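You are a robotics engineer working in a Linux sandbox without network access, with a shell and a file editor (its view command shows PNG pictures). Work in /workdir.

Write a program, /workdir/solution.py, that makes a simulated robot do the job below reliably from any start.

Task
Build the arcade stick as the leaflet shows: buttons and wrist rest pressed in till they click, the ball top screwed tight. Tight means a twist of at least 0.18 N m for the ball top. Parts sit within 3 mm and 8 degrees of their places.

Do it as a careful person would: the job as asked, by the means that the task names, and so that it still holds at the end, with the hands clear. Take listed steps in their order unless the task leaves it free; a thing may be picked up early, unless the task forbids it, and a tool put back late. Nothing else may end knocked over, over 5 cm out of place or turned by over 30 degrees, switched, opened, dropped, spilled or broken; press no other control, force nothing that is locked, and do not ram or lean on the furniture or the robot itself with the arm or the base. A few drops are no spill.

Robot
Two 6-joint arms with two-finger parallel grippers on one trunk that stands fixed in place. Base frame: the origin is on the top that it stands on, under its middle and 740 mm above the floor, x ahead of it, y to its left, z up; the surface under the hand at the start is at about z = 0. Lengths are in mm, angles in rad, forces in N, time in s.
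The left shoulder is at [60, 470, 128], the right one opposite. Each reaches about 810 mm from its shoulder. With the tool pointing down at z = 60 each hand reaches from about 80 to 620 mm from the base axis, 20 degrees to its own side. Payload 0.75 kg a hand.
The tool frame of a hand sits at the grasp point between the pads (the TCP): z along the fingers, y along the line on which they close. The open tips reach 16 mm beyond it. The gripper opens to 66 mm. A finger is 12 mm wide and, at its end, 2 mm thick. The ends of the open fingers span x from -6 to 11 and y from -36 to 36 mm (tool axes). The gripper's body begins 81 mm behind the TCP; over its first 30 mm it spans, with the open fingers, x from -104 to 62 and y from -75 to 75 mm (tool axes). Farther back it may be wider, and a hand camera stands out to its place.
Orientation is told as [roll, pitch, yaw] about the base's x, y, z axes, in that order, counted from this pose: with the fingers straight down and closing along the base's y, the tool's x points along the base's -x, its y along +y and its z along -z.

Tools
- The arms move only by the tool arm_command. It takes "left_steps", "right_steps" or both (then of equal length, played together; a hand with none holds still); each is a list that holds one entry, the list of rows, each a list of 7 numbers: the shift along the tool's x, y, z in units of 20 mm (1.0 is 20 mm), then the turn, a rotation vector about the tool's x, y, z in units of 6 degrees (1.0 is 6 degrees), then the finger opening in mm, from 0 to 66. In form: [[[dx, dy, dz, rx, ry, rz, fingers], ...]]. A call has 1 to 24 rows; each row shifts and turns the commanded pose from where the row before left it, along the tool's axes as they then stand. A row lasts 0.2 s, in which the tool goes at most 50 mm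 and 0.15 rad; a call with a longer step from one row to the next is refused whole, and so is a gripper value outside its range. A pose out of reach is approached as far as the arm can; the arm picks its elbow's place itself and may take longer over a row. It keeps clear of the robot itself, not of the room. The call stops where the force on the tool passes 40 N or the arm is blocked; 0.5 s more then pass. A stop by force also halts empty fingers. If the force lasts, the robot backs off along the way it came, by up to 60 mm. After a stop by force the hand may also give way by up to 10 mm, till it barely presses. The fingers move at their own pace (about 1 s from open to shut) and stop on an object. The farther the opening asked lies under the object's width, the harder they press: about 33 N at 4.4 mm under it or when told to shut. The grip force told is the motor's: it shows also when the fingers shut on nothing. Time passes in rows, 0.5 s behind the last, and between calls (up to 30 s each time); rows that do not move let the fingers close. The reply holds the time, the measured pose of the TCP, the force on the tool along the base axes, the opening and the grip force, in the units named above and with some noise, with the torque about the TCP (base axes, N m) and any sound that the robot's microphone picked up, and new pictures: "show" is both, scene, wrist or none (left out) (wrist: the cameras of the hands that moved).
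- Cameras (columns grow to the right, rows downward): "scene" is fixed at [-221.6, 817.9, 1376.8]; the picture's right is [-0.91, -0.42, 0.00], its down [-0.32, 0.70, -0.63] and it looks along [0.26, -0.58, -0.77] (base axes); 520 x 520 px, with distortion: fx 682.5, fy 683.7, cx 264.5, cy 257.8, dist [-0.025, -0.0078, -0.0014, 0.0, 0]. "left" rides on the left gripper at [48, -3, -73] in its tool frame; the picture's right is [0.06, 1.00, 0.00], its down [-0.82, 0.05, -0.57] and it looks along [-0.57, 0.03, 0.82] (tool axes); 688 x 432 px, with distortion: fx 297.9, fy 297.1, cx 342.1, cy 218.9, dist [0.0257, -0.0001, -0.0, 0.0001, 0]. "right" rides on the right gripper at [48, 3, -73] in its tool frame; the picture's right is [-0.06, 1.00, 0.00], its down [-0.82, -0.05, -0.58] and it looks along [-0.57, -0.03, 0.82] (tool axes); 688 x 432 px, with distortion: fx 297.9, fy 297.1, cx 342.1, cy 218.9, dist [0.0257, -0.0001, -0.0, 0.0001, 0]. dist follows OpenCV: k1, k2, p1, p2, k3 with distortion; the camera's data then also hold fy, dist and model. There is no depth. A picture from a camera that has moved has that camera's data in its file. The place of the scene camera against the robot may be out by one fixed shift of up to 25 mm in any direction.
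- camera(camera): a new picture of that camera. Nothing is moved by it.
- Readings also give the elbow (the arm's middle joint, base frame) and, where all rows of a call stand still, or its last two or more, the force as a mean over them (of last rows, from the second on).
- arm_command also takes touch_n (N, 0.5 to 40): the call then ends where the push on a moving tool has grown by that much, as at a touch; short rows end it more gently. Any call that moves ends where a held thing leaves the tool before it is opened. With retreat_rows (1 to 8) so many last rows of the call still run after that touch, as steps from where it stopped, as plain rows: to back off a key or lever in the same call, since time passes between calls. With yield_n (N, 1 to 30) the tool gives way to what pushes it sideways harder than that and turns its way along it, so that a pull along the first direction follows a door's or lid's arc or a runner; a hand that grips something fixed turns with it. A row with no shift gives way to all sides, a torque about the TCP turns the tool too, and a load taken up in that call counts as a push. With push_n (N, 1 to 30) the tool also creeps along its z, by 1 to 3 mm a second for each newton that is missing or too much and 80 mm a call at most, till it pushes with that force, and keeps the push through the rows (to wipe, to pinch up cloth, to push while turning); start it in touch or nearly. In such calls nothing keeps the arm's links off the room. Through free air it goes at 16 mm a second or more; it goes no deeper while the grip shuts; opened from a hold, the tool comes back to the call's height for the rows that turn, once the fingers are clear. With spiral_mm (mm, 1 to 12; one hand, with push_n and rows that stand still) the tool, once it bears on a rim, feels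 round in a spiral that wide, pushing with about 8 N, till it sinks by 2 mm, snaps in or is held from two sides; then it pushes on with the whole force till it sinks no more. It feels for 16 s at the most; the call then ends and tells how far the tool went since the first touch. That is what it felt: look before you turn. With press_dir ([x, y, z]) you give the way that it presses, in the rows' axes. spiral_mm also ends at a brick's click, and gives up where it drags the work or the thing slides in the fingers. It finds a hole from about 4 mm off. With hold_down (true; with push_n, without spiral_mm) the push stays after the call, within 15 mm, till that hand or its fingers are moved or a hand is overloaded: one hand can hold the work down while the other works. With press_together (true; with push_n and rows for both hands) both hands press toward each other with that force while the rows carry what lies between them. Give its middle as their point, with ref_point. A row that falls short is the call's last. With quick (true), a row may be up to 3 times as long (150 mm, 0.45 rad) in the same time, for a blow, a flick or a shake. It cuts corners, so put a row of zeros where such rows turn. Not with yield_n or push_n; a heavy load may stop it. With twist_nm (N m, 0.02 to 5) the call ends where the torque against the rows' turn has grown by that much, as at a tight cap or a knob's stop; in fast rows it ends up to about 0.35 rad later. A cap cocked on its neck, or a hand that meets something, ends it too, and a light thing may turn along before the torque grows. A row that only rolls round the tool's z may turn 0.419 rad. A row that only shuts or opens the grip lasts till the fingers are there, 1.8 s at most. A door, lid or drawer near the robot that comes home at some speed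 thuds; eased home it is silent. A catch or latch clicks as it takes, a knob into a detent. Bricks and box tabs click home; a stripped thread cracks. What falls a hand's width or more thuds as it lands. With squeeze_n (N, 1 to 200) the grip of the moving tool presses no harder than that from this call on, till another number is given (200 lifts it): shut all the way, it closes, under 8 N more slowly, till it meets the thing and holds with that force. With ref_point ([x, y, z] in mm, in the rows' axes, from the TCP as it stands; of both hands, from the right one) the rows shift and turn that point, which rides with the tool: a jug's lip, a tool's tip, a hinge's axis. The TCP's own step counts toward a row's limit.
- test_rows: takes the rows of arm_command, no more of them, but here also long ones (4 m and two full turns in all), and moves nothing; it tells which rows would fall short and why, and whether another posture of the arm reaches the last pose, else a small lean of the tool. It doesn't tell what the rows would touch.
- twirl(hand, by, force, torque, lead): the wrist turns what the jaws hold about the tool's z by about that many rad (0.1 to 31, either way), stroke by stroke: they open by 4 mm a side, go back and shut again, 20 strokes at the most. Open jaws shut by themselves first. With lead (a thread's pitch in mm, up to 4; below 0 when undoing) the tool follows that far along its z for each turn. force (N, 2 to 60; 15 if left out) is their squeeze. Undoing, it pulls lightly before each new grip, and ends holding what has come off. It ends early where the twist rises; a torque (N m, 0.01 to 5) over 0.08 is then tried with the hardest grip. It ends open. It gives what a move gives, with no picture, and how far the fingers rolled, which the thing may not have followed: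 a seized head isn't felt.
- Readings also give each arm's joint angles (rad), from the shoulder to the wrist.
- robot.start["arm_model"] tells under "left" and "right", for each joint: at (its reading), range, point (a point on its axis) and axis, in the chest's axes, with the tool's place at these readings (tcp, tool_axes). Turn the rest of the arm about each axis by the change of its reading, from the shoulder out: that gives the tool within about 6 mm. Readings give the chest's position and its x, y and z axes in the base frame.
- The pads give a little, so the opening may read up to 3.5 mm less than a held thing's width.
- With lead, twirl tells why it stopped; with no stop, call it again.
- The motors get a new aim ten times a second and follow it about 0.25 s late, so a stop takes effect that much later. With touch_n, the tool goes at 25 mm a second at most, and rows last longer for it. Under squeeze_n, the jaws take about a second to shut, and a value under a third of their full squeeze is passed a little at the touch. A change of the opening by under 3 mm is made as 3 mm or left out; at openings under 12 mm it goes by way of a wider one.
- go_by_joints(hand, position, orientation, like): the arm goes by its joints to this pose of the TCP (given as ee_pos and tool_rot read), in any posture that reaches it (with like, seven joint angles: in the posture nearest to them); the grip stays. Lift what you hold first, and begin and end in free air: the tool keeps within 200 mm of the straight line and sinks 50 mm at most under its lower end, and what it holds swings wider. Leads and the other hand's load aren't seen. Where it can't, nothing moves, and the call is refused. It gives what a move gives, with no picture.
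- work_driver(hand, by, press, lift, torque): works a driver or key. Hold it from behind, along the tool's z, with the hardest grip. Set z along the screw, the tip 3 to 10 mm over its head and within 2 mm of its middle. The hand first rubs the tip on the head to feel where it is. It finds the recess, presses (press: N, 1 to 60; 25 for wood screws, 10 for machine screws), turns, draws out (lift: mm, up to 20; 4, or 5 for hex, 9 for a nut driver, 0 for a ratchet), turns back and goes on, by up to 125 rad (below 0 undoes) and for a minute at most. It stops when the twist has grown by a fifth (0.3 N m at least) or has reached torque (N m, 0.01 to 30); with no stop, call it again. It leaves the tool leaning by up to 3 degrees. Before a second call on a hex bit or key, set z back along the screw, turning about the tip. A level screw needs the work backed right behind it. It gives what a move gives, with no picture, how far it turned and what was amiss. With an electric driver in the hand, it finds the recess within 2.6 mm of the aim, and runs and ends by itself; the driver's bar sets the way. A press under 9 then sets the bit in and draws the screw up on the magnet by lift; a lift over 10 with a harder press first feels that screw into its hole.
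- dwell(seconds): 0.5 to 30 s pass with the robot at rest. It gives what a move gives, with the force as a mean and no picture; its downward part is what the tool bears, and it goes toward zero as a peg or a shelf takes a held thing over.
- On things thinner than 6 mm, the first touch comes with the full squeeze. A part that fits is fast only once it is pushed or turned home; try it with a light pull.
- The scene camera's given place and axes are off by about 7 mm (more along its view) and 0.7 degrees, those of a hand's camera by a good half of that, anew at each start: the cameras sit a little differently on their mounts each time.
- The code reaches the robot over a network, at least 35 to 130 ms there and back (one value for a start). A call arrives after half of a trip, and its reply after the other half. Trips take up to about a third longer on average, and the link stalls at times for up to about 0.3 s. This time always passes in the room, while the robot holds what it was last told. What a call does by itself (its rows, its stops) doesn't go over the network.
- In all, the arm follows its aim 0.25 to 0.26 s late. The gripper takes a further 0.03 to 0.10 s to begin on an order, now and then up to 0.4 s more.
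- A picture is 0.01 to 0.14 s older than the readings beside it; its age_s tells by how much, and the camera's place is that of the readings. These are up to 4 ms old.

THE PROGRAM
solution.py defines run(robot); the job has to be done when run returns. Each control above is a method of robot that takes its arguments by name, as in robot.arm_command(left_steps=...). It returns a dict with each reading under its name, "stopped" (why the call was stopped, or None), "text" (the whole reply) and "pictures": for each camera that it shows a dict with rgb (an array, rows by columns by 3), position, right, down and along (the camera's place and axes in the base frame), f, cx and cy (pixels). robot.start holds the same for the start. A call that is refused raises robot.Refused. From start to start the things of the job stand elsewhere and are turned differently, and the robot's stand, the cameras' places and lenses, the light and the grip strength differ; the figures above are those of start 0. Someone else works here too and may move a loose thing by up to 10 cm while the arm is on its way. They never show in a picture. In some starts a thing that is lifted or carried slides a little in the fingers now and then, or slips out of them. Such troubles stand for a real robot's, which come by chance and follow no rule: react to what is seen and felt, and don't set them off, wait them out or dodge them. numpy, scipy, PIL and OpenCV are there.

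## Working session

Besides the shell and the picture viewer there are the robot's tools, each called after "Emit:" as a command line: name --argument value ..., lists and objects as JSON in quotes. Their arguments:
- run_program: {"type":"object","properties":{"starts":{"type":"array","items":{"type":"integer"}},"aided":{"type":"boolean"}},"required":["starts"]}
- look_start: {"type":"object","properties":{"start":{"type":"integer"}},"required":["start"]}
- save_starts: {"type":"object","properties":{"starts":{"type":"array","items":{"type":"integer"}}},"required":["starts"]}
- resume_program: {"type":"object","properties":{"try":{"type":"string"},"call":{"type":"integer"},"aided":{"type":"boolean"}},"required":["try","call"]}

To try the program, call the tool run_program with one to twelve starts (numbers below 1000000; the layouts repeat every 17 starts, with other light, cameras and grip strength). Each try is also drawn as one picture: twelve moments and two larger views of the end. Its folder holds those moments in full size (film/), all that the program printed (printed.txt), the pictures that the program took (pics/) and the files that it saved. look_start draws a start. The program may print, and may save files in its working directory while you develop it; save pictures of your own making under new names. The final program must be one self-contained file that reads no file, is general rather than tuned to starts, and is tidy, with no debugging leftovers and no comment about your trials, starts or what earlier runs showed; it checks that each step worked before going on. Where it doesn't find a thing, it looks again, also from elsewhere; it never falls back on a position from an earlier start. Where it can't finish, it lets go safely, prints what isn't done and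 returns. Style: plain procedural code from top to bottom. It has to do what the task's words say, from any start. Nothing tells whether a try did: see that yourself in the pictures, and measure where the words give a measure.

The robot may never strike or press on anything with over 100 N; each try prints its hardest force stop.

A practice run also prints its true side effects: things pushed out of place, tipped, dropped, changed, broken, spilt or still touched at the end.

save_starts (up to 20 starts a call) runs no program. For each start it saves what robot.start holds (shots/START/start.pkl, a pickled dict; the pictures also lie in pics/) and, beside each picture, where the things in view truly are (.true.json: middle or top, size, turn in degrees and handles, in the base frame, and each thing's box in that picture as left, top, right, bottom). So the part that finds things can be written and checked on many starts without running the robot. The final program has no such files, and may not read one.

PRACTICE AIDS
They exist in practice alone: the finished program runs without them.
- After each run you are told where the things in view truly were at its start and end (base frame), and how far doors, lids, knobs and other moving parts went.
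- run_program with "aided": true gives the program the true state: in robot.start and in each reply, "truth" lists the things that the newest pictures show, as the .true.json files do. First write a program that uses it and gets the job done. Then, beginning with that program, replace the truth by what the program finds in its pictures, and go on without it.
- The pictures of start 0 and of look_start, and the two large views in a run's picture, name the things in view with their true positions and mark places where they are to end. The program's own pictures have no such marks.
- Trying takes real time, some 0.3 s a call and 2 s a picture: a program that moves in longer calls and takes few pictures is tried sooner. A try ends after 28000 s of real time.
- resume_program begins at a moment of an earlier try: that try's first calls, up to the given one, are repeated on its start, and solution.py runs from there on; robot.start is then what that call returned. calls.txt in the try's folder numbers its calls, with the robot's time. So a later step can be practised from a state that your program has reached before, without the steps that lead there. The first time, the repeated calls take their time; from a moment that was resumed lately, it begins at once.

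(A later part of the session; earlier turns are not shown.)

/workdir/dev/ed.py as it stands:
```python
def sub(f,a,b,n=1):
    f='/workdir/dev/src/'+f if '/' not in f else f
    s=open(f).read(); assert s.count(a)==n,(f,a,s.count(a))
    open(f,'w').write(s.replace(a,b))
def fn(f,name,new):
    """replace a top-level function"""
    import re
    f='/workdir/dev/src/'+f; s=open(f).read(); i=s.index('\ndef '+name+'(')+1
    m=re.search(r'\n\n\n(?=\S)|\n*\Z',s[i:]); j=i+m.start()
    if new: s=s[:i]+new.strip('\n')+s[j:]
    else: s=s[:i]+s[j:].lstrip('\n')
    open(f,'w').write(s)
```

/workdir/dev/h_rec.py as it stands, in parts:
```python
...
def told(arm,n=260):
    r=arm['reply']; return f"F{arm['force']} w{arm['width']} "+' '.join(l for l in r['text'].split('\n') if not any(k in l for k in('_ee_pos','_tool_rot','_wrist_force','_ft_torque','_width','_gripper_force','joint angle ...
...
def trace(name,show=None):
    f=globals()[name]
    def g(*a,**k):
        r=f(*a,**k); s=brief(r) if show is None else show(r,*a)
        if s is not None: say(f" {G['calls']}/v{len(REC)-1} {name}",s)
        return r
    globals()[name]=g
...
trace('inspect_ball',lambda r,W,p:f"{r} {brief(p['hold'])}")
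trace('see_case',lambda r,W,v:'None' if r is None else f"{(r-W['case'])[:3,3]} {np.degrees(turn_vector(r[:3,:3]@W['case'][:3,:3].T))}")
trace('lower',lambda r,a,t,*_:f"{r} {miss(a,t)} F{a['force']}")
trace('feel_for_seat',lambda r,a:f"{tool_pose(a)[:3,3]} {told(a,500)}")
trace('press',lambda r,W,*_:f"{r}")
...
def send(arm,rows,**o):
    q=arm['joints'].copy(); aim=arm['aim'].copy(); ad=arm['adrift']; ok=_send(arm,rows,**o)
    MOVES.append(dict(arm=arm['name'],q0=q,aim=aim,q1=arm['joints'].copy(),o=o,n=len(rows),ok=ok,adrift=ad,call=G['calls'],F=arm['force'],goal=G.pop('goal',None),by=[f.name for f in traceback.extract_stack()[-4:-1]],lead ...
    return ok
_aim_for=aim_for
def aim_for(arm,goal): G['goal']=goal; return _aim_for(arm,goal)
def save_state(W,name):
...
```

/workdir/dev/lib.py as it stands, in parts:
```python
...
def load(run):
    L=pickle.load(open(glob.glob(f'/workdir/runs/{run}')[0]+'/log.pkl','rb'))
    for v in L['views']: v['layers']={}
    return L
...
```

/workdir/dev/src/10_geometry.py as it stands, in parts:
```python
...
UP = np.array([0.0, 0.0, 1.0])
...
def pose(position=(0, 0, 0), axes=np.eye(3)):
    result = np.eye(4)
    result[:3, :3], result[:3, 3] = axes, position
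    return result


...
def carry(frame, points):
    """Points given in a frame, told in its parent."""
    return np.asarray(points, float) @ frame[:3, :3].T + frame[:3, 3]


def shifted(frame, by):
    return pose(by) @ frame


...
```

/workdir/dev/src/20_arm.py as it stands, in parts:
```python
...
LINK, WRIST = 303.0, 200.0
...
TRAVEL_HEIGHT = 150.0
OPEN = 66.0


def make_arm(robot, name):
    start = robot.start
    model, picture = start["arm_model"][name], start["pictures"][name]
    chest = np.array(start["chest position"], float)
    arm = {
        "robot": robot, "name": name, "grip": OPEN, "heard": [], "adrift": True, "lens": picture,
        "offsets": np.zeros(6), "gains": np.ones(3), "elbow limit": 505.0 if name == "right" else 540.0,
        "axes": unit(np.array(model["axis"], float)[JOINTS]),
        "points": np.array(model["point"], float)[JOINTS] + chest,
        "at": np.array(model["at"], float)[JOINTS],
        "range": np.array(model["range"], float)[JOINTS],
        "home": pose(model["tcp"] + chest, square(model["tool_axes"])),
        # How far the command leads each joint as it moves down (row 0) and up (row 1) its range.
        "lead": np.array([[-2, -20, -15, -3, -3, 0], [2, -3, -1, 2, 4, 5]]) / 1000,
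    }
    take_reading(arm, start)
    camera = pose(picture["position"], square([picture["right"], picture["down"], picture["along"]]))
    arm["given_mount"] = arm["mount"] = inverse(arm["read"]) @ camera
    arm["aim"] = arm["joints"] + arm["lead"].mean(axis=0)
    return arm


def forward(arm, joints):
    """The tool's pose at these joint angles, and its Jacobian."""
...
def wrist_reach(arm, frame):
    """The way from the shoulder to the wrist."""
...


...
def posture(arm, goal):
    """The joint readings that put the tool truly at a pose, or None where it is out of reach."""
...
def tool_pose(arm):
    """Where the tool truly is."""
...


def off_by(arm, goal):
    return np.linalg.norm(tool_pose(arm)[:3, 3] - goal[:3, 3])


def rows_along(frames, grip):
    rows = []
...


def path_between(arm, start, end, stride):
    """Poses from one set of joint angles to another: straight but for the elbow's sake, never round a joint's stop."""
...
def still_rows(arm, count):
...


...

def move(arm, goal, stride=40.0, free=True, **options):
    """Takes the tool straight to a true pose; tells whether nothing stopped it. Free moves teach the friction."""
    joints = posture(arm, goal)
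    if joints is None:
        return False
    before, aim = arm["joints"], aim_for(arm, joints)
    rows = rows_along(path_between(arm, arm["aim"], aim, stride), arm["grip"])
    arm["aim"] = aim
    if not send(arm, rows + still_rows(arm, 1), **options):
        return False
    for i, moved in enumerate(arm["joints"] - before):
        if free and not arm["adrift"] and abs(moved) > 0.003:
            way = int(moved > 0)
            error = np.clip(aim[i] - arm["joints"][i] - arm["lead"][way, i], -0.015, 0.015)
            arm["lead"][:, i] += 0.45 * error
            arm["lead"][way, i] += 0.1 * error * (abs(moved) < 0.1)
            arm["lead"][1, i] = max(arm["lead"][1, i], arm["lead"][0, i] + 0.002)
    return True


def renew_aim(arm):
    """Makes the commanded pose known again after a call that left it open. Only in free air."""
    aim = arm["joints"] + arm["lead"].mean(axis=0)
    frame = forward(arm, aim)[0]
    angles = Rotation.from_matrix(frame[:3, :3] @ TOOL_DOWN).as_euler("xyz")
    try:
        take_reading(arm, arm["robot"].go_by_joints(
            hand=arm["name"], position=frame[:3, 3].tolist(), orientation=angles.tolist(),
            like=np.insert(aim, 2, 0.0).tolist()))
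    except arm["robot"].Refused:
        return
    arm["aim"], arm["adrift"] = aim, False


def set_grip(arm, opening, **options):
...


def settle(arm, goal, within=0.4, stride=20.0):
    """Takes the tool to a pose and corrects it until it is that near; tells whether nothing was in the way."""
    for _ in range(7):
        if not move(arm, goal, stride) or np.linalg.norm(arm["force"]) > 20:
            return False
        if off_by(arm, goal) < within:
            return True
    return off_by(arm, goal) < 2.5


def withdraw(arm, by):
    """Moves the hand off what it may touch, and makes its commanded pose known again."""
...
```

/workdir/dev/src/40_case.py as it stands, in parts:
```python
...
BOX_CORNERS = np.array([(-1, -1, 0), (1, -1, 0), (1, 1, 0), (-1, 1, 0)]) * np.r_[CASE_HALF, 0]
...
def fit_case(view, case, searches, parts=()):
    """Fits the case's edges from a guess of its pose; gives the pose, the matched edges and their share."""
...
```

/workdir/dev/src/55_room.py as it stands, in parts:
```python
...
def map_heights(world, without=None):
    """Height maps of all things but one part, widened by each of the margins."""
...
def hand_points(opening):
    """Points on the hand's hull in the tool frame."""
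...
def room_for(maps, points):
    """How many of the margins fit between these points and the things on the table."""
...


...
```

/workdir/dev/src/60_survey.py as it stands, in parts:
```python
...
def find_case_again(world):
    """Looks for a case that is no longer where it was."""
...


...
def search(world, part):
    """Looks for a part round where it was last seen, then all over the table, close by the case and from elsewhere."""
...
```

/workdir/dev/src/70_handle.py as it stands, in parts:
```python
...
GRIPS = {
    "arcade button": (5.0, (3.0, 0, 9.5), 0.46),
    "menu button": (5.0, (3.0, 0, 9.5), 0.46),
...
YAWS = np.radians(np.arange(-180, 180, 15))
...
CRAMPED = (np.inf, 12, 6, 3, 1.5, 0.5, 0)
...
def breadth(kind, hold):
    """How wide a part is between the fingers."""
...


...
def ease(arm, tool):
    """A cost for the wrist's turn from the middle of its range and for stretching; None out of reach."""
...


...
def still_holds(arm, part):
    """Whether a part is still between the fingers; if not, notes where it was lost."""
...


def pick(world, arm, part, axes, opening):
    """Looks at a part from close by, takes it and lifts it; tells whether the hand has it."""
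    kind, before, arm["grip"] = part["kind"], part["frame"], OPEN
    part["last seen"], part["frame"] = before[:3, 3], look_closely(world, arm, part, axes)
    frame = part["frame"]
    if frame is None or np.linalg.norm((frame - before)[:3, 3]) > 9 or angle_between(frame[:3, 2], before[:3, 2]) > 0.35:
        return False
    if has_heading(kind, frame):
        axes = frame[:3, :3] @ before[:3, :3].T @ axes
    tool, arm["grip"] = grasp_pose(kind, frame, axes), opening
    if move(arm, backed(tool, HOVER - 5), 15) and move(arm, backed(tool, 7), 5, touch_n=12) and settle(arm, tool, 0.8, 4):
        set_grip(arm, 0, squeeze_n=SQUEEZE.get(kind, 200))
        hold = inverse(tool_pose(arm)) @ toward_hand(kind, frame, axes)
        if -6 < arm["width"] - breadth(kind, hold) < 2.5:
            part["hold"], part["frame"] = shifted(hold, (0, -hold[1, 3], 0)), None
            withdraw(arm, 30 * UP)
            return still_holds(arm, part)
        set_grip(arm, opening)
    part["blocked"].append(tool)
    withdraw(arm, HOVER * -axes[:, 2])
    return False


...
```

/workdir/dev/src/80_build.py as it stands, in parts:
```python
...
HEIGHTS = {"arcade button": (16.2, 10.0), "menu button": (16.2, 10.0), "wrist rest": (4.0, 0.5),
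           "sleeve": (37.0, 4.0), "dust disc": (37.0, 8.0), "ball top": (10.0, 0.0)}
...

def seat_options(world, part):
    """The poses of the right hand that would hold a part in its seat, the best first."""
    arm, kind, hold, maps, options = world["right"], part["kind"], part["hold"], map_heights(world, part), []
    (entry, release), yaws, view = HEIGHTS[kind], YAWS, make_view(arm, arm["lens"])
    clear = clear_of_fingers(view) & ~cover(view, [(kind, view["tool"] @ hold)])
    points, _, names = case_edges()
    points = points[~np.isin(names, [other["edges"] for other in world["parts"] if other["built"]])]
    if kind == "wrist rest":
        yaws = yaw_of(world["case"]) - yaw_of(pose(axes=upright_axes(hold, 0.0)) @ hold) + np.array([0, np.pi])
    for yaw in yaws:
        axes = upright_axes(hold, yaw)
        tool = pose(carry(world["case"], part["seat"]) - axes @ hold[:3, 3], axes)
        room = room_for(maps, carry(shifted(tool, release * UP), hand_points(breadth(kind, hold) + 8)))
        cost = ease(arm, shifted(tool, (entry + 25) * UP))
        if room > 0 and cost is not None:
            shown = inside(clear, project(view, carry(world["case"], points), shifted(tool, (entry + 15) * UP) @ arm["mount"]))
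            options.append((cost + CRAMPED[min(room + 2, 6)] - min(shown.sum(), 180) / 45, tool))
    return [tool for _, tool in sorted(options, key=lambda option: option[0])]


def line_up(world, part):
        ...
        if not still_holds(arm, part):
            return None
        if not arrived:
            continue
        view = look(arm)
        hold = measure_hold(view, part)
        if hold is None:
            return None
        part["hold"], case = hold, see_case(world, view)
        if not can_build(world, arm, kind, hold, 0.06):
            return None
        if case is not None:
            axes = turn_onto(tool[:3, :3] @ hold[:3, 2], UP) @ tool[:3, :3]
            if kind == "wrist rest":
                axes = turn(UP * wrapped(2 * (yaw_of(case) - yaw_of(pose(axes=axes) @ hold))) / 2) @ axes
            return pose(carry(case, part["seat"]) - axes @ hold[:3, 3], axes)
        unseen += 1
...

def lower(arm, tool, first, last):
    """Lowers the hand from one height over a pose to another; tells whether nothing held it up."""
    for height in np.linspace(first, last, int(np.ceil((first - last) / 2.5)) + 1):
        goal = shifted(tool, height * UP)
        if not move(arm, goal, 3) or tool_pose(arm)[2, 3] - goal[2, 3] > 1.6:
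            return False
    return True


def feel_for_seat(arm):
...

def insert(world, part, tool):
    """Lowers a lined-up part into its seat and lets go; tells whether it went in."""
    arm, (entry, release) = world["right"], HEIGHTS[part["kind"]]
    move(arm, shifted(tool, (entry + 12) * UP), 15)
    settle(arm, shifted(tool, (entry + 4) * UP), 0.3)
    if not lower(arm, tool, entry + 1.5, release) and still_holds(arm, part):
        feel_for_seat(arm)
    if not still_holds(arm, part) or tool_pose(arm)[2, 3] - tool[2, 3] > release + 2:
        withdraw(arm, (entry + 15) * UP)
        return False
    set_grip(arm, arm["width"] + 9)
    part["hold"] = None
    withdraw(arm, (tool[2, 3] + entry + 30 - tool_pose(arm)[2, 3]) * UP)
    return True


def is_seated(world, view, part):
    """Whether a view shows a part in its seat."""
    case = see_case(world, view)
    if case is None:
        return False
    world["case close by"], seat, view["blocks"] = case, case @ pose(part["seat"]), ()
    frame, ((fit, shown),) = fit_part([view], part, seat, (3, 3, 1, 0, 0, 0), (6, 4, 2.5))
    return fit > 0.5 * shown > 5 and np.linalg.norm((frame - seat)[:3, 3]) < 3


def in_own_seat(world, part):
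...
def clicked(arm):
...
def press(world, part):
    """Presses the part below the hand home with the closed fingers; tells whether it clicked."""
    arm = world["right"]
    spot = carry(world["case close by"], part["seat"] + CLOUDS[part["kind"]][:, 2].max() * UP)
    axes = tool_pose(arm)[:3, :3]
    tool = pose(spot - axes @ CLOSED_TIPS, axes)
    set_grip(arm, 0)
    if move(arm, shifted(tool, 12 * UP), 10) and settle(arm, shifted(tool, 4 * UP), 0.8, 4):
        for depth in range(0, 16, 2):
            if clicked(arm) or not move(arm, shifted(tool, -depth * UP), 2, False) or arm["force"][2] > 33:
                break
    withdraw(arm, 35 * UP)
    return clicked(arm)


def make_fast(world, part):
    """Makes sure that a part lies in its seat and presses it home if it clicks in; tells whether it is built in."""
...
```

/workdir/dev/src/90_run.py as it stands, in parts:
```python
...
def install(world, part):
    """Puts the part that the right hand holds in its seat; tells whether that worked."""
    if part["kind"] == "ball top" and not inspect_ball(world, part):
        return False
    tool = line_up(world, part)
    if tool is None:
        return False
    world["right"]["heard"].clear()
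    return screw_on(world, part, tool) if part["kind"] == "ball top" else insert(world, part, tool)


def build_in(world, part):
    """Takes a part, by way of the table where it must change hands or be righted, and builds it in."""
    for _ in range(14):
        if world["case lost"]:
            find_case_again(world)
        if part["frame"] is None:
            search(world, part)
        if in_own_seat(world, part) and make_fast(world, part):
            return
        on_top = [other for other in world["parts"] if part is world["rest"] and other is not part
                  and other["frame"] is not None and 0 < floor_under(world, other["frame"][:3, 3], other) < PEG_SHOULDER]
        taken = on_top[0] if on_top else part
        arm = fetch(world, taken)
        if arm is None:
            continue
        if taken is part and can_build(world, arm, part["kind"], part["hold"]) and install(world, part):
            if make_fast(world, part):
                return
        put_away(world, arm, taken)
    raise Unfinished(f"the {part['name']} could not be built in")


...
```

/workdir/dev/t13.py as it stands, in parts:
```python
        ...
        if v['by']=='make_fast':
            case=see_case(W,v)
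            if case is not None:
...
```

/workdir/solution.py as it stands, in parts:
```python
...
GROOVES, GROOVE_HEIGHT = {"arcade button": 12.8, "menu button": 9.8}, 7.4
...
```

```bash
cd /workdir; cat > dev/t18.py <<'E'
exec(open('/workdir/dev/lib.py').read())
np.set_printoptions(precision=1)
def loads(arm,q):
    f,J=forward(arm,q+arm['offsets']); w=f[:3,3]-0.5*WRIST*f[:3,2]
    # vertical lever of the hand's middle about J2, J3, J5 ; elbow lever about J2
    Jw=J[:3]+np.cross(J[3:].T,w-f[:3,3]).T
    return -Jw[2,1]/500,-Jw[2,2]/300,-Jw[2,4]/100
for r in('024_start7','024_start2','018_start3'):
  L=load(r)
  if 'moves' not in L: continue
  for name in('right','left'):
    arm=L['arms'][name]; M=[m for m in L['moves'] if m['arm']==name and m['ok'] and not m['adrift'] and m.get('goal') is not None and abs(m['F'][2])<4.5 and not m['o']]
    if len(M)<40: continue
    lag=np.array([(m['aim']-m['q1'])*1e3 for m in M]); mv=np.array([(m['q1']-m['q0'])*1e3 for m in M]); ld=np.array([loads(arm,m['q1']) for m in M])
    pred=np.array([(m['aim']-m['goal'])*1e3 for m in M])
    print(r,name,len(M))
    for j,k in((1,0),(2,1),(4,2),(0,0),(3,0),(5,0)):
        s_=''
        for sg in(1,-1):
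            s=sg*mv[:,j]>8; A=np.c_[np.ones(s.sum()),ld[s,k]-(1 if j!=4 else 0)]
            c=np.linalg.lstsq(A,lag[s,j],rcond=None)[0]; s_+=f" | {sg:+d} n{s.sum()} {c} sd {(lag[s,j]-A@c).std():.1f} (const {lag[s,j].std():.1f}, online {np.sqrt(np.mean((lag[s,j]-pred[s,j])**2)):.1f})"
        print('  J',j+1,s_)
E
python3 dev/t18.py
```

```text
024_start7 right 500
  J 2  | +1 n133 [ -4.8 -10.9] sd 4.0 (const 4.6, online 5.4) | -1 n108 [-32.5 -36.3] sd 5.5 (const 9.8, online 7.9)
  J 3  | +1 n146 [-1.2 -7.7] sd 5.3 (const 5.3, online 6.1) | -1 n122 [-13.9  -3.2] sd 7.9 (const 7.9, online 7.8)
  J 5  | +1 n113 [  0.5 -12.9] sd 5.8 (const 6.0, online 5.5) | -1 n191 [ -3.4 -10.9] sd 5.1 (const 5.3, online 5.4)
  J 1  | +1 n36 [ 0.2 -2. ] sd 3.1 (const 3.1, online 4.2) | -1 n34 [-0.4  2.6] sd 5.5 (const 5.6, online 6.4)
  J 4  | +1 n44 [0.4 3.8] sd 5.2 (const 5.3, online 6.8) | -1 n41 [-0.2  1.2] sd 4.1 (const 4.2, online 5.1)
  J 6  | +1 n76 [-0.2 -0.6] sd 6.2 (const 6.2, online 7.4) | -1 n78 [-3.   1.5] sd 6.5 (const 6.5, online 7.7)
024_start7 left 51
  J 2  | +1 n20 [ -3.6 -31.7] sd 5.4 (const 7.5, online 5.4) | -1 n17 [-32.2 -44.8] sd 5.8 (const 12.0, online 13.2)
  J 3  | +1 n17 [-14.5 -41.5] sd 12.6 (const 12.9, online 10.6) | -1 n21 [-26.6 -55.7] sd 9.1 (const 9.6, online 8.2)
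  J 5  | +1 n19 [10.3 -3.7] sd 5.0 (const 5.0, online 5.3) | -1 n23 [ 3.5 -7.6] sd 6.6 (const 6.7, online 6.6)
  J 1  | +1 n13 [2.1 0.8] sd 3.5 (const 3.5, online 4.4) | -1 n8 [-2.4 -7.4] sd 3.7 (const 4.1, online 4.5)
  J 4  | +1 n11 [4.2 7.4] sd 3.3 (const 3.7, online 4.2) | -1 n6 [-1.9  0.2] sd 3.9 (const 3.9, online 5.5)
  J 6  | +1 n10 [ 0.9 -9.6] sd 4.2 (const 4.6, online 6.9) | -1 n15 [-1.6  0.7] sd 4.1 (const 4.1, online 5.0)
024_start2 right 413
  J 2  | +1 n97 [ -6.2 -10.6] sd 2.9 (const 3.5, online 4.3) | -1 n79 [-34.  -38.5] sd 5.6 (const 9.6, online 8.7)
  J 3  | +1 n117 [ -1.8 -10.2] sd 5.0 (const 5.1, online 5.3) | -1 n84 [-12.5   4.6] sd 5.6 (const 5.6, online 6.0)
  J 5  | +1 n92 [ 0.6 -8.6] sd 4.8 (const 5.0, online 5.6) | -1 n144 [-2.4 -6.1] sd 4.3 (const 4.5, online 4.4)
  J 1  | +1 n31 [ 1.5 -1.9] sd 2.0 (const 2.1, online 2.7) | -1 n29 [-0.9  0.3] sd 2.3 (const 2.3, online 2.6)
  J 4  | +1 n43 [ 2.4 -3. ] sd 3.3 (const 3.4, online 5.2) | -1 n39 [-1.4  2.1] sd 5.0 (const 5.0, online 5.9)
  J 6  | +1 n70 [2.2 0.5] sd 4.3 (const 4.3, online 6.0) | -1 n77 [-3.3 -2.2] sd 3.5 (const 3.5, online 5.2)
```

```bash
cd /workdir; cat > dev/t19.py <<'E'
exec(open('/workdir/dev/lib.py').read())
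L=load('024_start7'); arm=L['arms']['right']
for m in L['moves']:
    if m['arm']!='right': continue
    mv=(m['q1']-m['q0'])*1e3
    if m['adrift'] or not m['ok']: print(m['call'],'adrift')
    elif np.abs(mv[[0,5]]).min()>100:
        lag=(m['aim']-m['q1'])*1e3; print(m['call'],m['n'],np.sign(mv).astype(int),lag.round().astype(int),forward(arm,m['q1'])[0][:3,3].round(),m['q1'][5].round(1))
E
python3 dev/t19.py | head -70
```

```text
6 3 [ 1  1 -1 -1  1  1] [  1  -1 -17   0   0   3] [ 348. -110.  271.] 2.0
10 6 [ 1  1 -1  1  1 -1] [  4  -5 -16   5   2  -5] [ 165. -230.  269.] 1.5
12 6 [ 1  1 -1 -1  1 -1] [  4  -6 -13  -4   5  -1] [ 210. -108.  270.] 1.1
14 7 [-1 -1  1 -1  1 -1] [  3 -31  16   0   1   1] [ 213. -318.  272.] 0.2
16 12 [ 1  1 -1 -1 -1  1] [ -1   2 -37  -5  12  -1] [202. -35. 144.] 2.0
18 24 [-1 -1  1  1 -1 -1] [-4 -8 -2 11 -4 -4] [ 307. -375.  181.] -1.9
20 19 [ 1  1 -1 -1 -1  1] [  0   2 -13  -4  -4   6] [ 152. -150.  149.] 1.9
22 11 [-1 -1 -1  1  1 -1] [-16  -5 -18   2  11 -17] [ 299. -436.  251.] 0.1
39 12 [ 1  1 -1 -1  1  1] [ -2  -3 -22  -9   7  -4] [208. -30. 140.] 2.0
41 17 [-1  1 -1  1 -1 -1] [-3 -6 -5  4 -6 -2] [273.  78.  68.] -0.1
58 17 [-1 -1  1 -1  1  1] [-13 -11  -3   0 -14  -8] [ 293. -439.  253.] 0.1
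64 17 [ 1  1 -1  1 -1 -1] [ -1  -3 -10   5 -10  -9] [280.  73.  87.] -1.0
76 9 [-1 -1  1 -1 -1  1] [ -6 -35   9   0 -11   0] [ 380. -103.  132.] -0.3
108 12 [-1 -1  1 -1  1  1] [  5  -7  -4  -1 -12   4] [ 294. -444.  253.] 0.1
133 17 [ 1  1 -1 -1 -1 -1] [ -4  -5 -11   1  -3 -14] [138.  27.  67.] -0.4
145 10 [-1 -1  1  1 -1 -1] [  3 -18  10   2 -17  -3] [ 379. -141.  138.] -1.3
179 10 [ 1  1 -1  1 -1  1] [ -2 -11  -7   2 -10   1] [245. 120. 122.] -0.1
194 11 [-1 -1  1 -1 -1  1] [  2 -18  -1  -1 -11   1] [ 327. -173.  133.] 0.1
209 adrift
210 adrift
211 adrift
247 17 [ 1  1 -1  1 -1 -1] [ -2 -10 -11   1   3  -6] [140.  25.  62.] -0.4
256 10 [-1 -1  1 -1 -1 -1] [ -7 -25   3   4  -8 -11] [ 342. -201.   98.] -0.8
284 10 [ 1  1 -1 -1  1  1] [  5   8 -42  -4  12   9] [187.  59. 110.] 0.0
297 11 [-1 -1  1 -1 -1 -1] [ -3 -29  -1  -2   3 -11] [ 343. -236.   99.] -0.6
326 9 [ 1  1 -1  1  1 -1] [ -1  -8 -15   3   1  -5] [389.   5. 110.] -0.4
363 11 [ 1 -1  1  1 -1 -1] [  1 -19   1   1  -1  -7] [ 108. -194.   71.] 0.1
494 6 [-1  1 -1 -1  1 -1] [  1  -1 -19  -3   4   3] [ 305. -199.   97.] -0.2
525 8 [ 1  1 -1 -1 -1  1] [ -3  -5   2  -1 -15  -1] [127. -46.  73.] 0.4
534 11 [-1 -1  1 -1 -1 -1] [ -5 -18  -7   2   0 -12] [ 301. -235.   96.] -1.6
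547 adrift
548 adrift
561 7 [-1  1 -1  1  1  1] [  4   4 -23   1   2   5] [ 462. -309.   90.] -1.2
574 13 [-1 -1  1 -1 -1  1] [ -1 -16  -2  -1  -6   4] [ 498. -435.  151.] 0.1
582 13 [ 1  1 -1  1  1 -1] [  2   9 -46  -1  21  -1] [ 459. -184.  154.] -0.9
609 24 [ 1 -1  1  1 -1 -1] [  2 -25  -4  -4  -2  -1] [ 244. -147.  128.] -0.5
667 adrift
668 adrift
683 12 [-1  1 -1 -1 -1 -1] [ -5 -11  -9   0   5  -3] [ 461. -433.   72.] 0.1
697 13 [ 1  1 -1 -1  1  1] [  1 -10  -6   0  -2   2] [322. -71. 131.] 0.2
726 10 [-1 -1  1  1 -1 -1] [-10 -18  -1   0   1 -11] [ 312. -354.   87.] -0.1
758 adrift
759 adrift
760 adrift
764 9 [ 1 -1  1  1 -1  1] [ -3 -31   9   1  -6   0] [ 169. -134.   69.] 1.3
771 12 [-1 -1 -1  1 -1 -1] [  7   0 -13 -18 -17  23] [332.  -8. 266.] -0.0
849 adrift
850 adrift
851 adrift
852 adrift
853 adrift
854 adrift
855 adrift
856 adrift
857 adrift
858 adrift
859 adrift
865 23 [-1 -1  1  1  1  1] [ -1 -16  -3   2   6   5] [ 297. -443.  254.] 0.1
```

```bash
cd /workdir; python3 dev/t10.py 024_start2 404 411 | cut -c1-20,95-; python3 dev/t10.py 024_start7 627 682 | grep -v settle | cut -c1-20,95-
```

```text
404 press 3 dA [0 0 3.8 10. ]  F [ 1.1  1.9 -1.3]
405 press 4 dA [ -3 cart [-0.2  0.9  0.4] miss[0.4 0.1 0.5] F [0.5 1.2 1.5]
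406 settle 4 dA [  0 cart [-0.5  0.9  0. ] miss[0.5 0.  0.6] F [0.6 0.8 0.6]
407 press 4 dA [  0 cart [-0.6  1.7 -0.5] miss[ 0.1 -0.8  0.5] F [-0.4 -1.1  4.5]
408 press 3 dA [ 3  -2.   1.5 -2.9] miss[ 0.1 -0.7  2.4] F [-0.5 -1.9 13.1]
409 press 4 dA [ 1  0.9 -7.2] miss[ 0.1 -0.6  4.3] F [-2.4 -5.2 17.9]
410 press 5 dA [ 1 1 -3.9  -0.4 -11.9] miss[-0.2 -0.9  4.8] F [-2.7 -5.  28.9]
411 withdraw 9 dA [ -12   0] cart [ 0.2  3.9 11.8] miss[-1.   0.8  0.2] F [ 0.3 -0.4 -3.7]
627 press 3 dA [0 0 4.4 13. ]  F [ 0.7  1.1 -1.8]
628 press 4 dA [  0 cart [0.2 1.3 1.2] miss[ 0.2  0.3 -0.2] F [0.7 0.2 2.5]
633 press 11 dA [  1[-1.2 -0.  -1.3] miss[1.  1.2 1.9] F [-0.6 -1.8  6.1]
634 press 4 dA [  0 cart [-2.  -1.5 -4.8] miss[1.1 1.3 3.4] F [-0.4 -0.8 17.2]
635 press 4 dA [ 1   -3.1 -10.4] miss[0.9 1.6 5.6] F [ 0.2 -1.9 23. ]
636 press 2 dA [ -4 cart [ -2.9  -4.4 -11.6] miss[1.  1.7 7.6] F [-0.2  0.1 23.5]
637 press 4 dA [-1   -8.1 -15.5] miss[1.  1.6 9.6] F [ 1.3  2.  28.2]
638 press 4 dA [ 3  -10.1 -19.2] miss[ 0.9  1.6 11.6] F [ 2.1  3.5 32.3]
639 press 3 dA [  0 cart [ -6.5 -10.5 -22.1] miss[ 1.   1.6 13.5] F [-0.1  1.4 39.3]
640 withdraw 11 dA [13  -4   1  -1] cart [ 3.4  2.4 13. ] miss[-1.7  1.7  1. ] F [ 0.4 -0.1 -2.5]
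641 travel 7 dA [ -13   6] cart [ 2.   2.2 12.9] miss[ 0.9 -0.1 -0. ] F [-0.3  1.4 -2.2]
643 press 3 dA [0 0 1.7 12.2]  F [ 0.4  0.6 -2. ]
644 press 6 dA [  0 cart [-0.8  0.2  1.1] miss[ 1.6  0.1 -0.6] F [0.8 0.3 1.4]
646 press 4 dA [  0    8] cart [-1.3  0.2 -1.5] miss[-0.1 -0.1  1.6] F [ 0.6 -0.8  9.7]
647 press 3 dA [ 0  -1.9 -0.8 -5. ] miss[-0.1 -0.2  3.5] F [ 0.2 -1.5 16.5]
648 press 2 dA [-2  0.1 -5.5] miss[-0.1 -0.1  5.5] F [-1.1 -2.7 15.8]
649 press 3 dA [-1  -1.3 -0.6 -7.8] miss[0.1 0.  7.5] F [-1.7 -5.7 22.3]
650 press 3 dA [ 0   -2.   -1.9 -10.8] miss[0.2 0.2 9.5] F [-1.7 -4.6 24.7]
651 press 3 dA [ 3  cart [ -2.9  -3.3 -13.9] miss[ 0.3  0.3 11.5] F [-0.3 -3.7 28.6]
652 press 3 dA [ 1   -3.3  -3.9 -16.5] miss[ 0.4  0.7 13.8] F [-1.2 -3.8 34.1]
653 withdraw 10 dA [12  -4   0   5] cart [ 1.4  3.4 13. ] miss[-0.4  0.1  0.7] F [-0.1  0.4 -3.2]
654 make_fast 3 dA [.5  2.3 11.1]  F [ 0.4  0.6 -2. ]
656 press 3 dA [0 0 2.4 10.6]  F [ 0.4  1.  -1. ]
657 press 5 dA [  0 cart [-0.4  1.1  1.6] miss[-0.1 -0.8 -1.4] F [0.7 0.7 2. ]
661 press 6 dA [  0 cart [-1.2 -1.  -0.8] miss[1.6 1.2 1.9] F [-0.4 -0.5  6.3]
662 press 4 dA [ 0  2.1 -4.6] miss[1.7 1.1 3.8] F [ 0.7  0.  13.2]
663 press 5 dA [  3 cart [ -4.5  -3.3 -10.4] miss[1.7 1.1 5.8] F [-0.8 -1.9 22.6]
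664 press 2 dA [ 1 - -3.7 -11.3] miss[1.7 1.1 7.8] F [ 0.8 -2.8 22.9]
665 press 3 dA [ 2   -7.1  -4.1 -13.9] miss[1.8 1.2 9.7] F [-0.3 -3.3 27.5]
666 press 3 dA [ 4   -8.2  -4.6 -16.6] miss[ 1.8  1.4 11.7] F [ 0.8 -3.2 32.1]
667 press 3 dA [  4 cart [ -8.7  -5.8 -21. ] miss[ 1.3  2.4 14.9] F [ 0.  -0.9 -0.4]
668 withdraw 8 dA [ 7   6  -4  -4] cart [1.5 2.4 9.3] miss[0.4 1.  4.8] F [ 0.7 -0.2 -2.5]
670 travel 2 dA [  59  -1] cart [1.4 3.3 6.4] miss[ 0.2  0.1 -1.1] F [-2.8 -2.8 -1.5]
672 press 3 dA [0 0 2 6.7]  F [-1.2 -2.2 -0.5]
673 press 5 dA [ -1 cart [-0.6  0.1  1.5] miss[0.2 0.4 0.1] F [-0.1  0.   2.9]
675 press 3 dA [ -1 cart [0.5 0.2 1. ] miss[-0.5  0.1  0.6] F [0.3 0.  3.8]
676 press 3 dA [ -2 cart [ 1.  -0.2 -1.5] miss[-0.4  0.3  2.3] F [-2.5 -3.2 15.7]
677 press 4 dA [-2   0.2 -2.4 -5.8] miss[-0.4 -0.   4.3] F [-1.7 -1.8 15.9]
678 press 2 dA [ 0  1.7 -5.7] miss[-0.4 -0.   6.3] F [-3.  -1.5 17.8]
679 press 3 dA [ 7  -0.  -1.1 -7.7] miss[-0.4  0.1  8.2] F [-3.3 -3.8 22.9]
680 press 3 dA [ -3 cart [-0.1 -1.1 -9.7] miss[-0.4  0.1 10.2] F [-3.1 -6.4 22.4]
681 press 3 dA [-2   -0.   -2.  -11.9] miss[-0.9 -0.5 11.3] F [-3.6 -4.8 30.9]
682 withdraw 9 dA [   0   5] cart [ 1.7  3.1 14.1] miss[ 1.1 -0.2  0.5] F [ 0.5 -0.6 -0.9]
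```

```bash
cd /workdir; python3 - <<'E'
exec(open('/workdir/dev/ed.py').read())
f='20_arm.py'
sub(f,'''OPEN = 66.0
''','''OPEN = 66.0
# How far the command must lead each joint to move it down (row 0) and up (row 1) its range,
# and what each metre of reach adds to that.
LEAD = np.array([[-1.5, 4, -13, -2, -3, -3], [1.5, 5, -1.5, 2, 1, 2.5]]) / 1000
LEAD_BY_REACH = np.array([[0, -74, 0, 0, 0, 0], [0, -22, 0, 0, 0, 0]]) / 1000
# How far from its goal each joint is left rather than turned back, and what the tool's misses weigh.
PLAY = np.array([1, 4, 4, 1, 1, 4]) / 1000
WEIGHTS = np.array([1, 1, 0.4, 40, 40, 20])
''')
sub(f,'''        # How far the command leads each joint as it moves down (row 0) and up (row 1) its range.
        "lead": np.array([[-2, -20, -15, -3, -3, 0], [2, -3, -1, 2, 4, 5]]) / 1000,
''','''        "lead": LEAD.copy(),
''')
sub(f,'''    arm["aim"] = arm["joints"] + arm["lead"].mean(axis=0)
''','''    arm["aim"] = arm["joints"] + leads(arm, arm["joints"]).mean(axis=0)
''')
sub(f,'''    aim = arm["joints"] + arm["lead"].mean(axis=0)
''','''    aim = arm["joints"] + leads(arm, arm["joints"]).mean(axis=0)
''')
fn(f,'off_by','''
def off_by(arm, goal):
    return np.linalg.norm((tool_pose(arm) - goal)[:3, 3] * WEIGHTS[:3])
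''')
fn(f,'aim_for','''
def leads(arm, joints):
    return arm["lead"] + LEAD_BY_REACH * np.hypot(*wrist_reach(arm, forward(arm, joints)[0])[:2]) / 1000


def aim_for(arm, goal, free):
    """The joint command that brings the tool to rest at a goal against the joints' friction."""
    gap, lead, (down, up) = goal - arm["joints"], arm["aim"] - arm["joints"], leads(arm, goal)
    stays = (np.abs(gap) < PLAY) & (gap * (lead - (down + up) / 2) < 0)
    if not stays.all():
        jacobian = forward(arm, goal + arm["offsets"])[1] * WEIGHTS[:, None]
        gap[~stays] += np.linalg.lstsq(jacobian[:, ~stays], jacobian[:, stays] @ gap[stays], rcond=None)[0]
    # A joint that sticks just short of its goal is urged harder.
    urged = free & (np.abs(gap) < 0.012)
    going = np.where(gap > 0, np.where(urged, np.maximum(lead, up), up), np.where(urged, np.minimum(lead, down), down))
    resting = np.clip(lead, 0.8 * down + 0.2 * up, 0.2 * down + 0.8 * up) if free else lead
    return arm["joints"] + np.where(stays | (np.abs(gap) < 0.0006), resting, gap + going)
''')
fn(f,'move','''
def move(arm, goal, stride=40.0, free=True, **options):
    """Takes the tool straight to a true pose; tells whether nothing stopped it. Free moves teach the friction."""
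    joints = posture(arm, goal)
    if joints is None:
        return False
    before, aim = arm["joints"], aim_for(arm, joints, free)
    rows = rows_along(path_between(arm, arm["aim"], aim, stride), arm["grip"])
    arm["aim"] = aim
    if not send(arm, rows + still_rows(arm, 1), **options):
        return False
    moved = arm["joints"] - before
    if free and not arm["adrift"] and np.abs(moved).max() < 0.3:
        error = np.clip(aim - arm["joints"] - leads(arm, joints), -0.008, 0.008)
        error *= np.array([moved < -0.004, moved > 0.004])
        arm["lead"] += 0.08 * (error.sum(axis=0) + error / 2)
    return True
''')
fn(f,'settle','''
def settle(arm, goal, within=0.4, stride=20.0):
    """Takes the tool to a pose and corrects it until it is that near; tells whether nothing was in the way."""
    for attempt in range(7):
        if not move(arm, goal, stride) or np.linalg.norm(arm["force"]) > 20:
            return False
        if off_by(arm, goal) < within * (1 + attempt / 4):
            return True
    return off_by(arm, goal) < 3
''')
f='70_handle.py'
sub(f,'(5.0, (3.0, 0, 9.5), 0.46)','(5.0, (3.0, 0, 10.5), 0.46)',2)
sub(f,'settle(arm, tool, 0.8, 4)','settle(arm, tool, 0.9, 4)')
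f='80_build.py'
sub(f,'''def seat_options(world, part):''','''def release_room(maps, part, tool):
    """How high over its seat a part is let go, so that the fingers clear its neighbours, and their room there."""
    kind, lowest = part["kind"], HEIGHTS[part["kind"]][1]
    for height in (lowest, lowest + 1.5, lowest + 3) if kind in GROOVES else (lowest,):
        room = room_for(maps, carry(shifted(tool, height * UP), hand_points(breadth(kind, part["hold"]) + 8)))
        if room > 0:
            break
    return height, room


def seat_options(world, part):''')
sub(f,'''    (entry, release), yaws, view = HEIGHTS[kind], YAWS,''','''    (entry, lowest), yaws, view = HEIGHTS[kind], YAWS,''')
sub(f,'''        room = room_for(maps, carry(shifted(tool, release * UP), hand_points(breadth(kind, hold) + 8)))
        cost = ease(arm, shifted(tool, (entry + 25) * UP))
''','''        (release, room), cost = release_room(maps, part, tool), ease(arm, shifted(tool, (entry + 25) * UP))
''')
sub(f,'options.append((cost + CRAMPED[min(room + 2, 6)] - min(shown.sum(), 180) / 45, tool))','options.append((cost + release - lowest + CRAMPED[min(room + 2, 6)] - min(shown.sum(), 180) / 45, tool))')
fn(f,'see_case','''
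def see_case(world, view, parts):
    """The case's pose as a close view shows it, or None where it is not about where it was."""
    case, edges, share = fit_case(view, world["case"], (12, 8, 5, 3, 2, 2), parts)
    near = np.linalg.norm(carry(case, BOX_CORNERS) - carry(world["case"], BOX_CORNERS), axis=1).max() < 9
    return case if near and share > 0.58 and len(edges[0]) > 40 else None
''')
sub(f,'hold, see_case(world, view)','hold, see_case(world, view, world["parts"])')
sub(f,'''    case = see_case(world, view)
''','''    case = see_case(world, view, [dict(other, built=True) if other is part else other for other in world["parts"]])
''')
fn(f,'lower','''
def lower(arm, tool, first, last):
    """Lowers the hand from one height over a pose to another; tells whether nothing held it up."""
    for height in np.linspace(first, last, int(np.ceil((first - last) / 2.5)) + 1):
        goal = shifted(tool, height * UP)
        if not move(arm, goal, 3) or tool_pose(arm)[2, 3] - goal[2, 3] > (1.5 if arm["force"][2] > 4.5 else 3.5):
            return False
    return True
''')
fn(f,'feel_for_seat','''
def push_along(arm, steps, **options):
    """Keeps the hand pushing while it takes these steps along its x and y."""
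    send(arm, [[x / 20, y / 20, 0.0, 0.0, 0.0, 0.0, arm["grip"]] for x, y in steps], **options)
    arm["aim"], arm["adrift"] = arm["joints"].copy(), True


def feel_for_seat(arm):
    """Lets the hand feel round for the seat of a part that bears on a rim."""
    push_along(arm, [(0, 0)] * 2, push_n=8, spiral_mm=4)


def slide_in(arm):
    """Works the free end of the wrist rest into the recess, then slides it along until the other end follows."""
    wiggle = [(0, 1.5), (0, 1.5), (0, -2), (0, -2), (0, -2), (0, 1.5), (0, 1.5)]
    push_along(arm, [(0, 0)] * 3 + wiggle + [(-2, 0)] * 6 + wiggle + [(0, 0)], push_n=5)
''')
fn(f,'insert','''
def insert(world, part, tool):
    """Lowers a lined-up part into its seat and lets go; tells whether it went in."""
    arm, entry = world["right"], HEIGHTS[part["kind"]][0]
    release = release_room(map_heights(world, part), part, tool)[0]
    start = tool @ pose((4, 0, 0)) if part is world["rest"] else tool
    move(arm, shifted(start, (entry + 12) * UP), 15)
    settle(arm, shifted(start, (entry + 4) * UP), 0.3)
    down = lower(arm, start, entry + 1.5, release)
    if part is world["rest"]:
        slide_in(arm)
    elif not down and still_holds(arm, part):
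        feel_for_seat(arm)
    if not still_holds(arm, part) or tool_pose(arm)[2, 3] - tool[2, 3] > release + 2.2:
        withdraw(arm, (entry + 15) * UP)
        return False
    set_grip(arm, arm["width"] + 9)
    part["hold"] = None
    withdraw(arm, (tool[2, 3] + entry + 30 - tool_pose(arm)[2, 3]) * UP)
    return True
''')
sub(f,'''        for depth in range(0, 16, 2):
            if clicked(arm) or not move(arm, shifted(tool, -depth * UP), 2, False) or arm["force"][2] > 33:''','''        for depth in np.arange(0, 20, 1.6):
            if clicked(arm) or not move(arm, shifted(tool, -depth * UP), 2, False) or arm["force"][2] > 35:''')
f='90_run.py'
sub(f,'''    world["right"]["heard"].clear()
''','')
sub(f,'''    for _ in range(14):
        if world["case lost"]:
            find_case_again(world)
        if part["frame"] is None:
            search(world, part)
        if in_own_seat(world, part) and make_fast(world, part):
            return
''','''    world["right"]["heard"].clear()
    for _ in range(14):
        if world["case lost"]:
            find_case_again(world)
        if part["frame"] is None:
            search(world, part)
            if in_own_seat(world, part) and make_fast(world, part):
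                return
''')
sub('/workdir/dev/h_rec.py',"def aim_for(arm,goal): G['goal']=goal; return _aim_for(arm,goal)","def aim_for(arm,goal,*a): G['goal']=goal; return _aim_for(arm,goal,*a)")
sub('/workdir/dev/h_rec.py',"trace('see_case',lambda r,W,v:","trace('slide_in',lambda r,a:f\"{tool_pose(a)[:3,3]} {told(a,500)}\")\ntrace('see_case',lambda r,W,v,*_:")
E
sed -i 's/see_case(W,v)/see_case(W,v,parts)/' dev/t13.py
dev/build.sh dev/h_rec.py
```

```text
(no output)
```

Emit:
run_program --starts '[8,5]' --aided true

```text
start 8: the program ran to its end; ended at 939 s after 601 calls; force stops 0; side effects: none; picture: runs/028_start8/film.png
truly, at the start (base frame, mm): arcade stick case middle [283.0, -156.0, 44.0], turned 5.0 degrees; lever sleeve middle [431.0, -198.0, 6.0], turned -84.0 degrees; dust disc middle [307.0, -327.0, 28.0], turned -81.0 degrees; arcade button middle [103.0, -26.0, 12.0], turned -15.0 degrees; arcade button middle [565.0, 109.0, 12.0], turned -149.0 degrees; arcade button middle [207.0, 47.0, 12.0], turned -103.0 degrees; arcade button middle [140.0, 42.0, 12.0], turned -113.0 degrees; arcade button middle [118.0, 154.0, 12.0], turned -46.0 degrees; arcade button middle [290.0, 47.0, 12.0], turned -84.0 degrees; menu button middle [330.0, 106.0, 12.0], turned -51.0 degrees; menu button middle [446.0, 35.0, 12.0], turned 71.0 degrees; wrist rest middle [457.0, -150.0, 8.0], turned -87.0 degrees; ball top middle [385.0, -401.0, 16.0], turned 93.0 degrees; twin-fan graphics card middle [446.0, 317.0, 62.0], turned -90.0 degrees; peg holder middle [307.0, -327.0, 17.0], turned -81.0 degrees; thumb nut middle [371.0, 318.0, 29.0], turned -90.0 degrees
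truly, at the end (base frame, mm): arcade stick case middle [283.0, -155.0, 44.0], turned 5.0 degrees; dust disc middle [307.0, -327.0, 28.0], turned -81.0 degrees; arcade button middle [302.0, -138.0, 46.0], turned 27.0 degrees; arcade button middle [370.0, -156.0, 46.0], turned 170.0 degrees; arcade button middle [372.0, -118.0, 46.0], turned 20.0 degrees; arcade button middle [299.0, -176.0, 46.0], turned -129.0 degrees; arcade button middle [333.0, -159.0, 46.0], turned 15.0 degrees; arcade button middle [335.0, -121.0, 46.0], turned -53.0 degrees; menu button middle [233.0, -92.0, 46.0], turned -97.0 degrees; menu button middle [270.0, -89.0, 46.0], turned 83.0 degrees; wrist rest middle [289.0, -221.0, 54.0], turned 5.0 degrees; ball top middle [385.0, -401.0, 16.0], turned 93.0 degrees; memory bar middle [285.0, 405.0, 31.0], turned -90.0 degrees; memory bar middle [285.0, 365.0, 31.0], turned -90.0 degrees; thumb nut middle [277.0, 318.0, 29.0], turned -90.0 degrees; thumb nut middle [230.0, 318.0, 29.0], turned -90.0 degrees
-0.3, -0.01, -0.96]
 508/v95 look_closely None
 508/v95 pick False w66.0 None
 513/v97 follow_case False
 513/v97 search [ 436.4 -205.6    6.3]z[1.0, 0.04, 0.0]
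 513/v97 plan_grasp right [   0.  -17. -178.] 33.00
 513/v97 travel FAILED right [ 495.  -203.5   49.4]z[-0.3, -0.01, -0.96]
 520/v99 look_closely None
 520/v99 pick False w66.0 None
 524/v101 follow_case False
 524/v101 search [ 436.4 -205.5    6.3]z[1.0, 0.03, 0.0]
 524/v101 plan_grasp right [   0.  -17. -178.] 33.00
 524/v101 travel FAILED right [ 495.  -203.9   49.4]z[-0.3, -0.01, -0.96]
 531/v103 look_closely None
 531/v103 pick False w66.0 None
 536/v105 follow_case False
 536/v105 search [ 436.4 -205.7    6.3]z[1.0, 0.03, 0.0]
 536/v105 plan_grasp right [   0.  -26. -178.] 33.00
 536/v105 travel FAILED right [ 500.6 -204.    41.7]z[-0.43, -0.01, -0.9]
 536/v105 travel FAILED right [ 482.6 -204.5   50.4]z[-0.43, -0.01, -0.9]
 539/v106 look_closely None
 539/v106 pick False w66.0 None
 544/v108 follow_case False
 544/v108 search [ 436.5 -205.4    6.3]z[1.0, 0.02, 0.0]
 544/v108 plan_grasp right [   0.  -17. -179.] 33.00
 544/v108 travel FAILED right [ 495.1 -204.3   49.4]z[-0.3, -0.01, -0.96]
 551/v110 look_closely None
 551/v110 pick False w66.0 None
 556/v112 follow_case False
 556/v112 search [ 436.3 -205.6    6.3]z[1.0, 0.04, 0.0]
 556/v112 plan_grasp right [   0.  -17. -178.] 33.00
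 556/v112 travel FAILED right [ 494.8 -203.3   49.4]z[-0.3, -0.01, -0.96]
 563/v114 look_closely None
 563/v114 pick False w66.0 None
 567/v116 follow_case False
 567/v116 search [ 436.6 -205.5    6.2]z[1.0, 0.02, 0.0]
 567/v116 plan_grasp right [   0.  -17. -179.] 33.00
 567/v116 travel FAILED right [ 495.2 -204.3   49.4]z[-0.3, -0.01, -0.96]
 574/v118 look_closely None
 574/v118 pick False w66.0 None
 579/v120 follow_case False
 579/v120 search [ 436.4 -205.8    6.3]z[1.0, 0.03, 0.0]
 579/v120 plan_grasp right [   0.  -26. -178.] 33.00
 579/v120 travel FAILED right [ 500.6 -204.    41.7]z[-0.43, -0.01, -0.9]
 579/v120 travel FAILED right [ 482.6 -204.5   50.4]z[-0.43, -0.01, -0.9]
 582/v121 look_closely None
 582/v121 pick False w66.0 None
 587/v123 follow_case False
 587/v123 search [ 436.5 -205.8    6.4]z[1.0, 0.03, 0.0]
 587/v123 plan_grasp right [   0.  -17. -178.] 33.00
 587/v123 travel FAILED right [ 495.  -204.3   49.6]z[-0.3, -0.01, -0.96]
 594/v125 look_closely None
 594/v125 pick False w66.0 None
Stopped: the sleeve could not be built in. Not built in: sleeve, dust disc, ball top.
end 601 939.0 401

start 5: the program ran to its end; ended at 809 s after 543 calls; force stops 0; side effects: none; picture: runs/028_start5/film.png
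truly, at the start (base frame, mm): arcade stick case middle [208.0, -194.0, 44.0], turned -170.0 degrees; lever sleeve middle [450.0, -146.0, 13.0], turned 126.0 degrees; dust disc middle [291.0, -387.0, 28.0], turned -93.0 degrees; arcade button middle [206.0, 116.0, 12.0], turned -7.0 degrees; arcade button middle [353.0, 62.0, 12.0], turned -24.0 degrees; arcade button middle [395.0, -206.0, 12.0], turned 156.0 degrees; arcade button middle [464.0, 90.0, 12.0], turned -9.0 degrees; arcade button middle [427.0, 173.0, 12.0], turned 15.0 degrees; arcade button middle [242.0, 21.0, 12.0], turned -110.0 degrees; menu button middle [306.0, 131.0, 12.0], turned -117.0 degrees; menu button middle [347.0, -49.0, 12.0], turned -121.0 degrees; wrist rest middle [487.0, -127.0, 8.0], turned -91.0 degrees; ball top middle [337.0, -478.0, 17.0], turned -13.0 degrees; solid state drive middle [325.0, 232.0, 54.0], turned -90.0 degrees; peg holder middle [291.0, -387.0, 17.0], turned -93.0 degrees; solid state drive middle [325.0, 275.0, 54.0], turned -90.0 degrees
truly, at the end (base frame, mm): arcade stick case middle [208.0, -194.0, 44.0], turned -170.0 degrees; lever sleeve middle [286.0, -188.0, 63.0], turned -138.0 degrees; dust disc middle [285.0, -187.0, 51.0], turned -51.0 degrees; arcade button middle [158.0, -195.0, 46.0], turned -49.0 degrees; arcade button middle [122.0, -202.0, 46.0], turned -49.0 degrees; arcade button middle [190.0, -175.0, 46.0], turned -140.0 degrees; arcade button middle [124.0, -240.0, 46.0], turned -37.0 degrees; arcade button middle [191.0, -214.0, 46.0], turned 104.0 degrees; arcade button middle [160.0, -234.0, 46.0], turned -126.0 degrees; menu button middle [264.0, -252.0, 46.0], turned -134.0 degrees; menu button middle [228.0, -259.0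, 46.0], turned -136.0 degrees; wrist rest middle [196.0, -129.0, 54.0], turned -170.0 degrees; ball top middle [230.0, -323.0, 16.0], turned 86.0 degrees; memory bar middle [285.0, 405.0, 31.0], turned -90.0 degrees; memory bar middle [285.0, 365.0, 31.0], turned -90.0 degrees; solid state drive middle [325.0, 275.0, 54.0], turned -90.0 degrees
t [0. 0. 0.] 53.87
 461/v55 find_hole 1.2717495 [-0.3  0.5  0.8]
 461/v55 look_closely [ 341.4 -472.    17.1]z[0.32, -0.47, -0.82]
 461/v55 pick False w66.0 None
 461/v55 plan_grasp right [  0.   0. 124.] 53.85
 463/v56 find_hole 0.964133 [-0.3  0.5  0.8]
 463/v56 look_closely [ 340.4 -472.6   18.5]z[0.32, -0.48, -0.82]
 469/v56 pick True w32.7 [0.3 0.  6. ]z[0.58, -0.0, 0.82]
 470/v57 measure_hold [ 1.  -0.   5.5]z[0.58, -0.0, 0.82]
 470/v57 plan_setting [ 471.7 -428.1   20.6]z[0.34, -0.59, -0.73]
 476/v57 plan_grasp right [  0.   9. -60.] 53.83
 479/v58 find_hole 0.9848442 [-0.2  0.5  0.8]
 479/v58 look_closely [ 482.  -442.9   18. ]z[0.25, -0.51, -0.83]
 479/v58 pick False w65.7 None
 479/v58 plan_grasp right [  0.   0. -64.] 53.85
 481/v59 find_hole 0.9723458 [-0.2  0.5  0.8]
 481/v59 look_closely [ 481.8 -442.8   18.3]z[0.25, -0.5, -0.83]
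 486/v59 pick True w32.7 [-0.8  0.   5.9]z[-0.56, 0.0, 0.83]
 487/v60 measure_hold [-0.3  0.1  5.4]z[-0.56, 0.0, 0.83]
 487/v60 plan_setting [ 470.6 -430.1   21. ]z[0.59, -0.34, -0.73]
 493/v60 plan_grasp right [  0.  34. -30.] 53.84
 497/v61 find_hole 0.00 None
 497/v61 look_closely [ 476.8 -436.5   17.9]z[0.85, -0.48, -0.23]
 503/v61 pick True w32.7 [0.4 0.  7.3]z[-0.93, -0.0, -0.36]
 504/v62 measure_hold [-0.9 -0.2 11.1]z[-0.93, -0.0, -0.36]
 504/v62 plan_setting [ 466.9 -427.8   24.9]z[0.59, -0.34, -0.73]
 510/v62 plan_grasp right [  0.  26. -31.] 53.86
 514/v63 find_hole 0.00 None
 514/v63 look_closely [ 473.5 -434.5   17.7]z[0.38, -0.23, 0.9]
 519/v63 pick True w33.0 [-0.2  0.   6.1]z[-0.01, -0.0, -1.0]
 522/v64 measure_hold [-0.1  0.   5.2]z[-0.01, -0.0, -1.0]
 522/v64 find_hole 0.00 None
 524/v65 find_hole 0.81674385 [ 0.1  0.4 -0.9]
 526/v66 find_hole 1.494396 [ 0.1  1.  -0.2]
 529/v67 find_hole 1.5903847 [ 0.9  0.4 -0.3]
 530/v67 inspect_ball True [-0.1  0.   5.2]z[-0.53, -0.12, -0.84]
 532/v68 measure_hold [-0.4 -0.1  5. ]z[-0.53, -0.12, -0.84]
 532/v68 see_case [0.3 0.1 1.4] [-0.1  0.3  0.1]
 533/v69 measure_hold [-0.3 -0.1  5. ]z[-0.53, -0.12, -0.84]
 533/v69 plan_setting None
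 534/v70 measure_hold [-0.2 -0.1  4.8]z[-0.53, -0.12, -0.84]
 534/v70 plan_setting None
 535/v71 measure_hold [-0.2 -0.1  4.8]z[-0.53, -0.12, -0.84]
 535/v71 plan_setting None
Stopped: the ball top could not be set down. Not built in: ball top.
   ! 536 arm_command stopped in row 7 (right hand): the force on the tool changed by as much as was asked; the commanded pose now lies on the row's line, as far along as t
end 543 809.2 331
```

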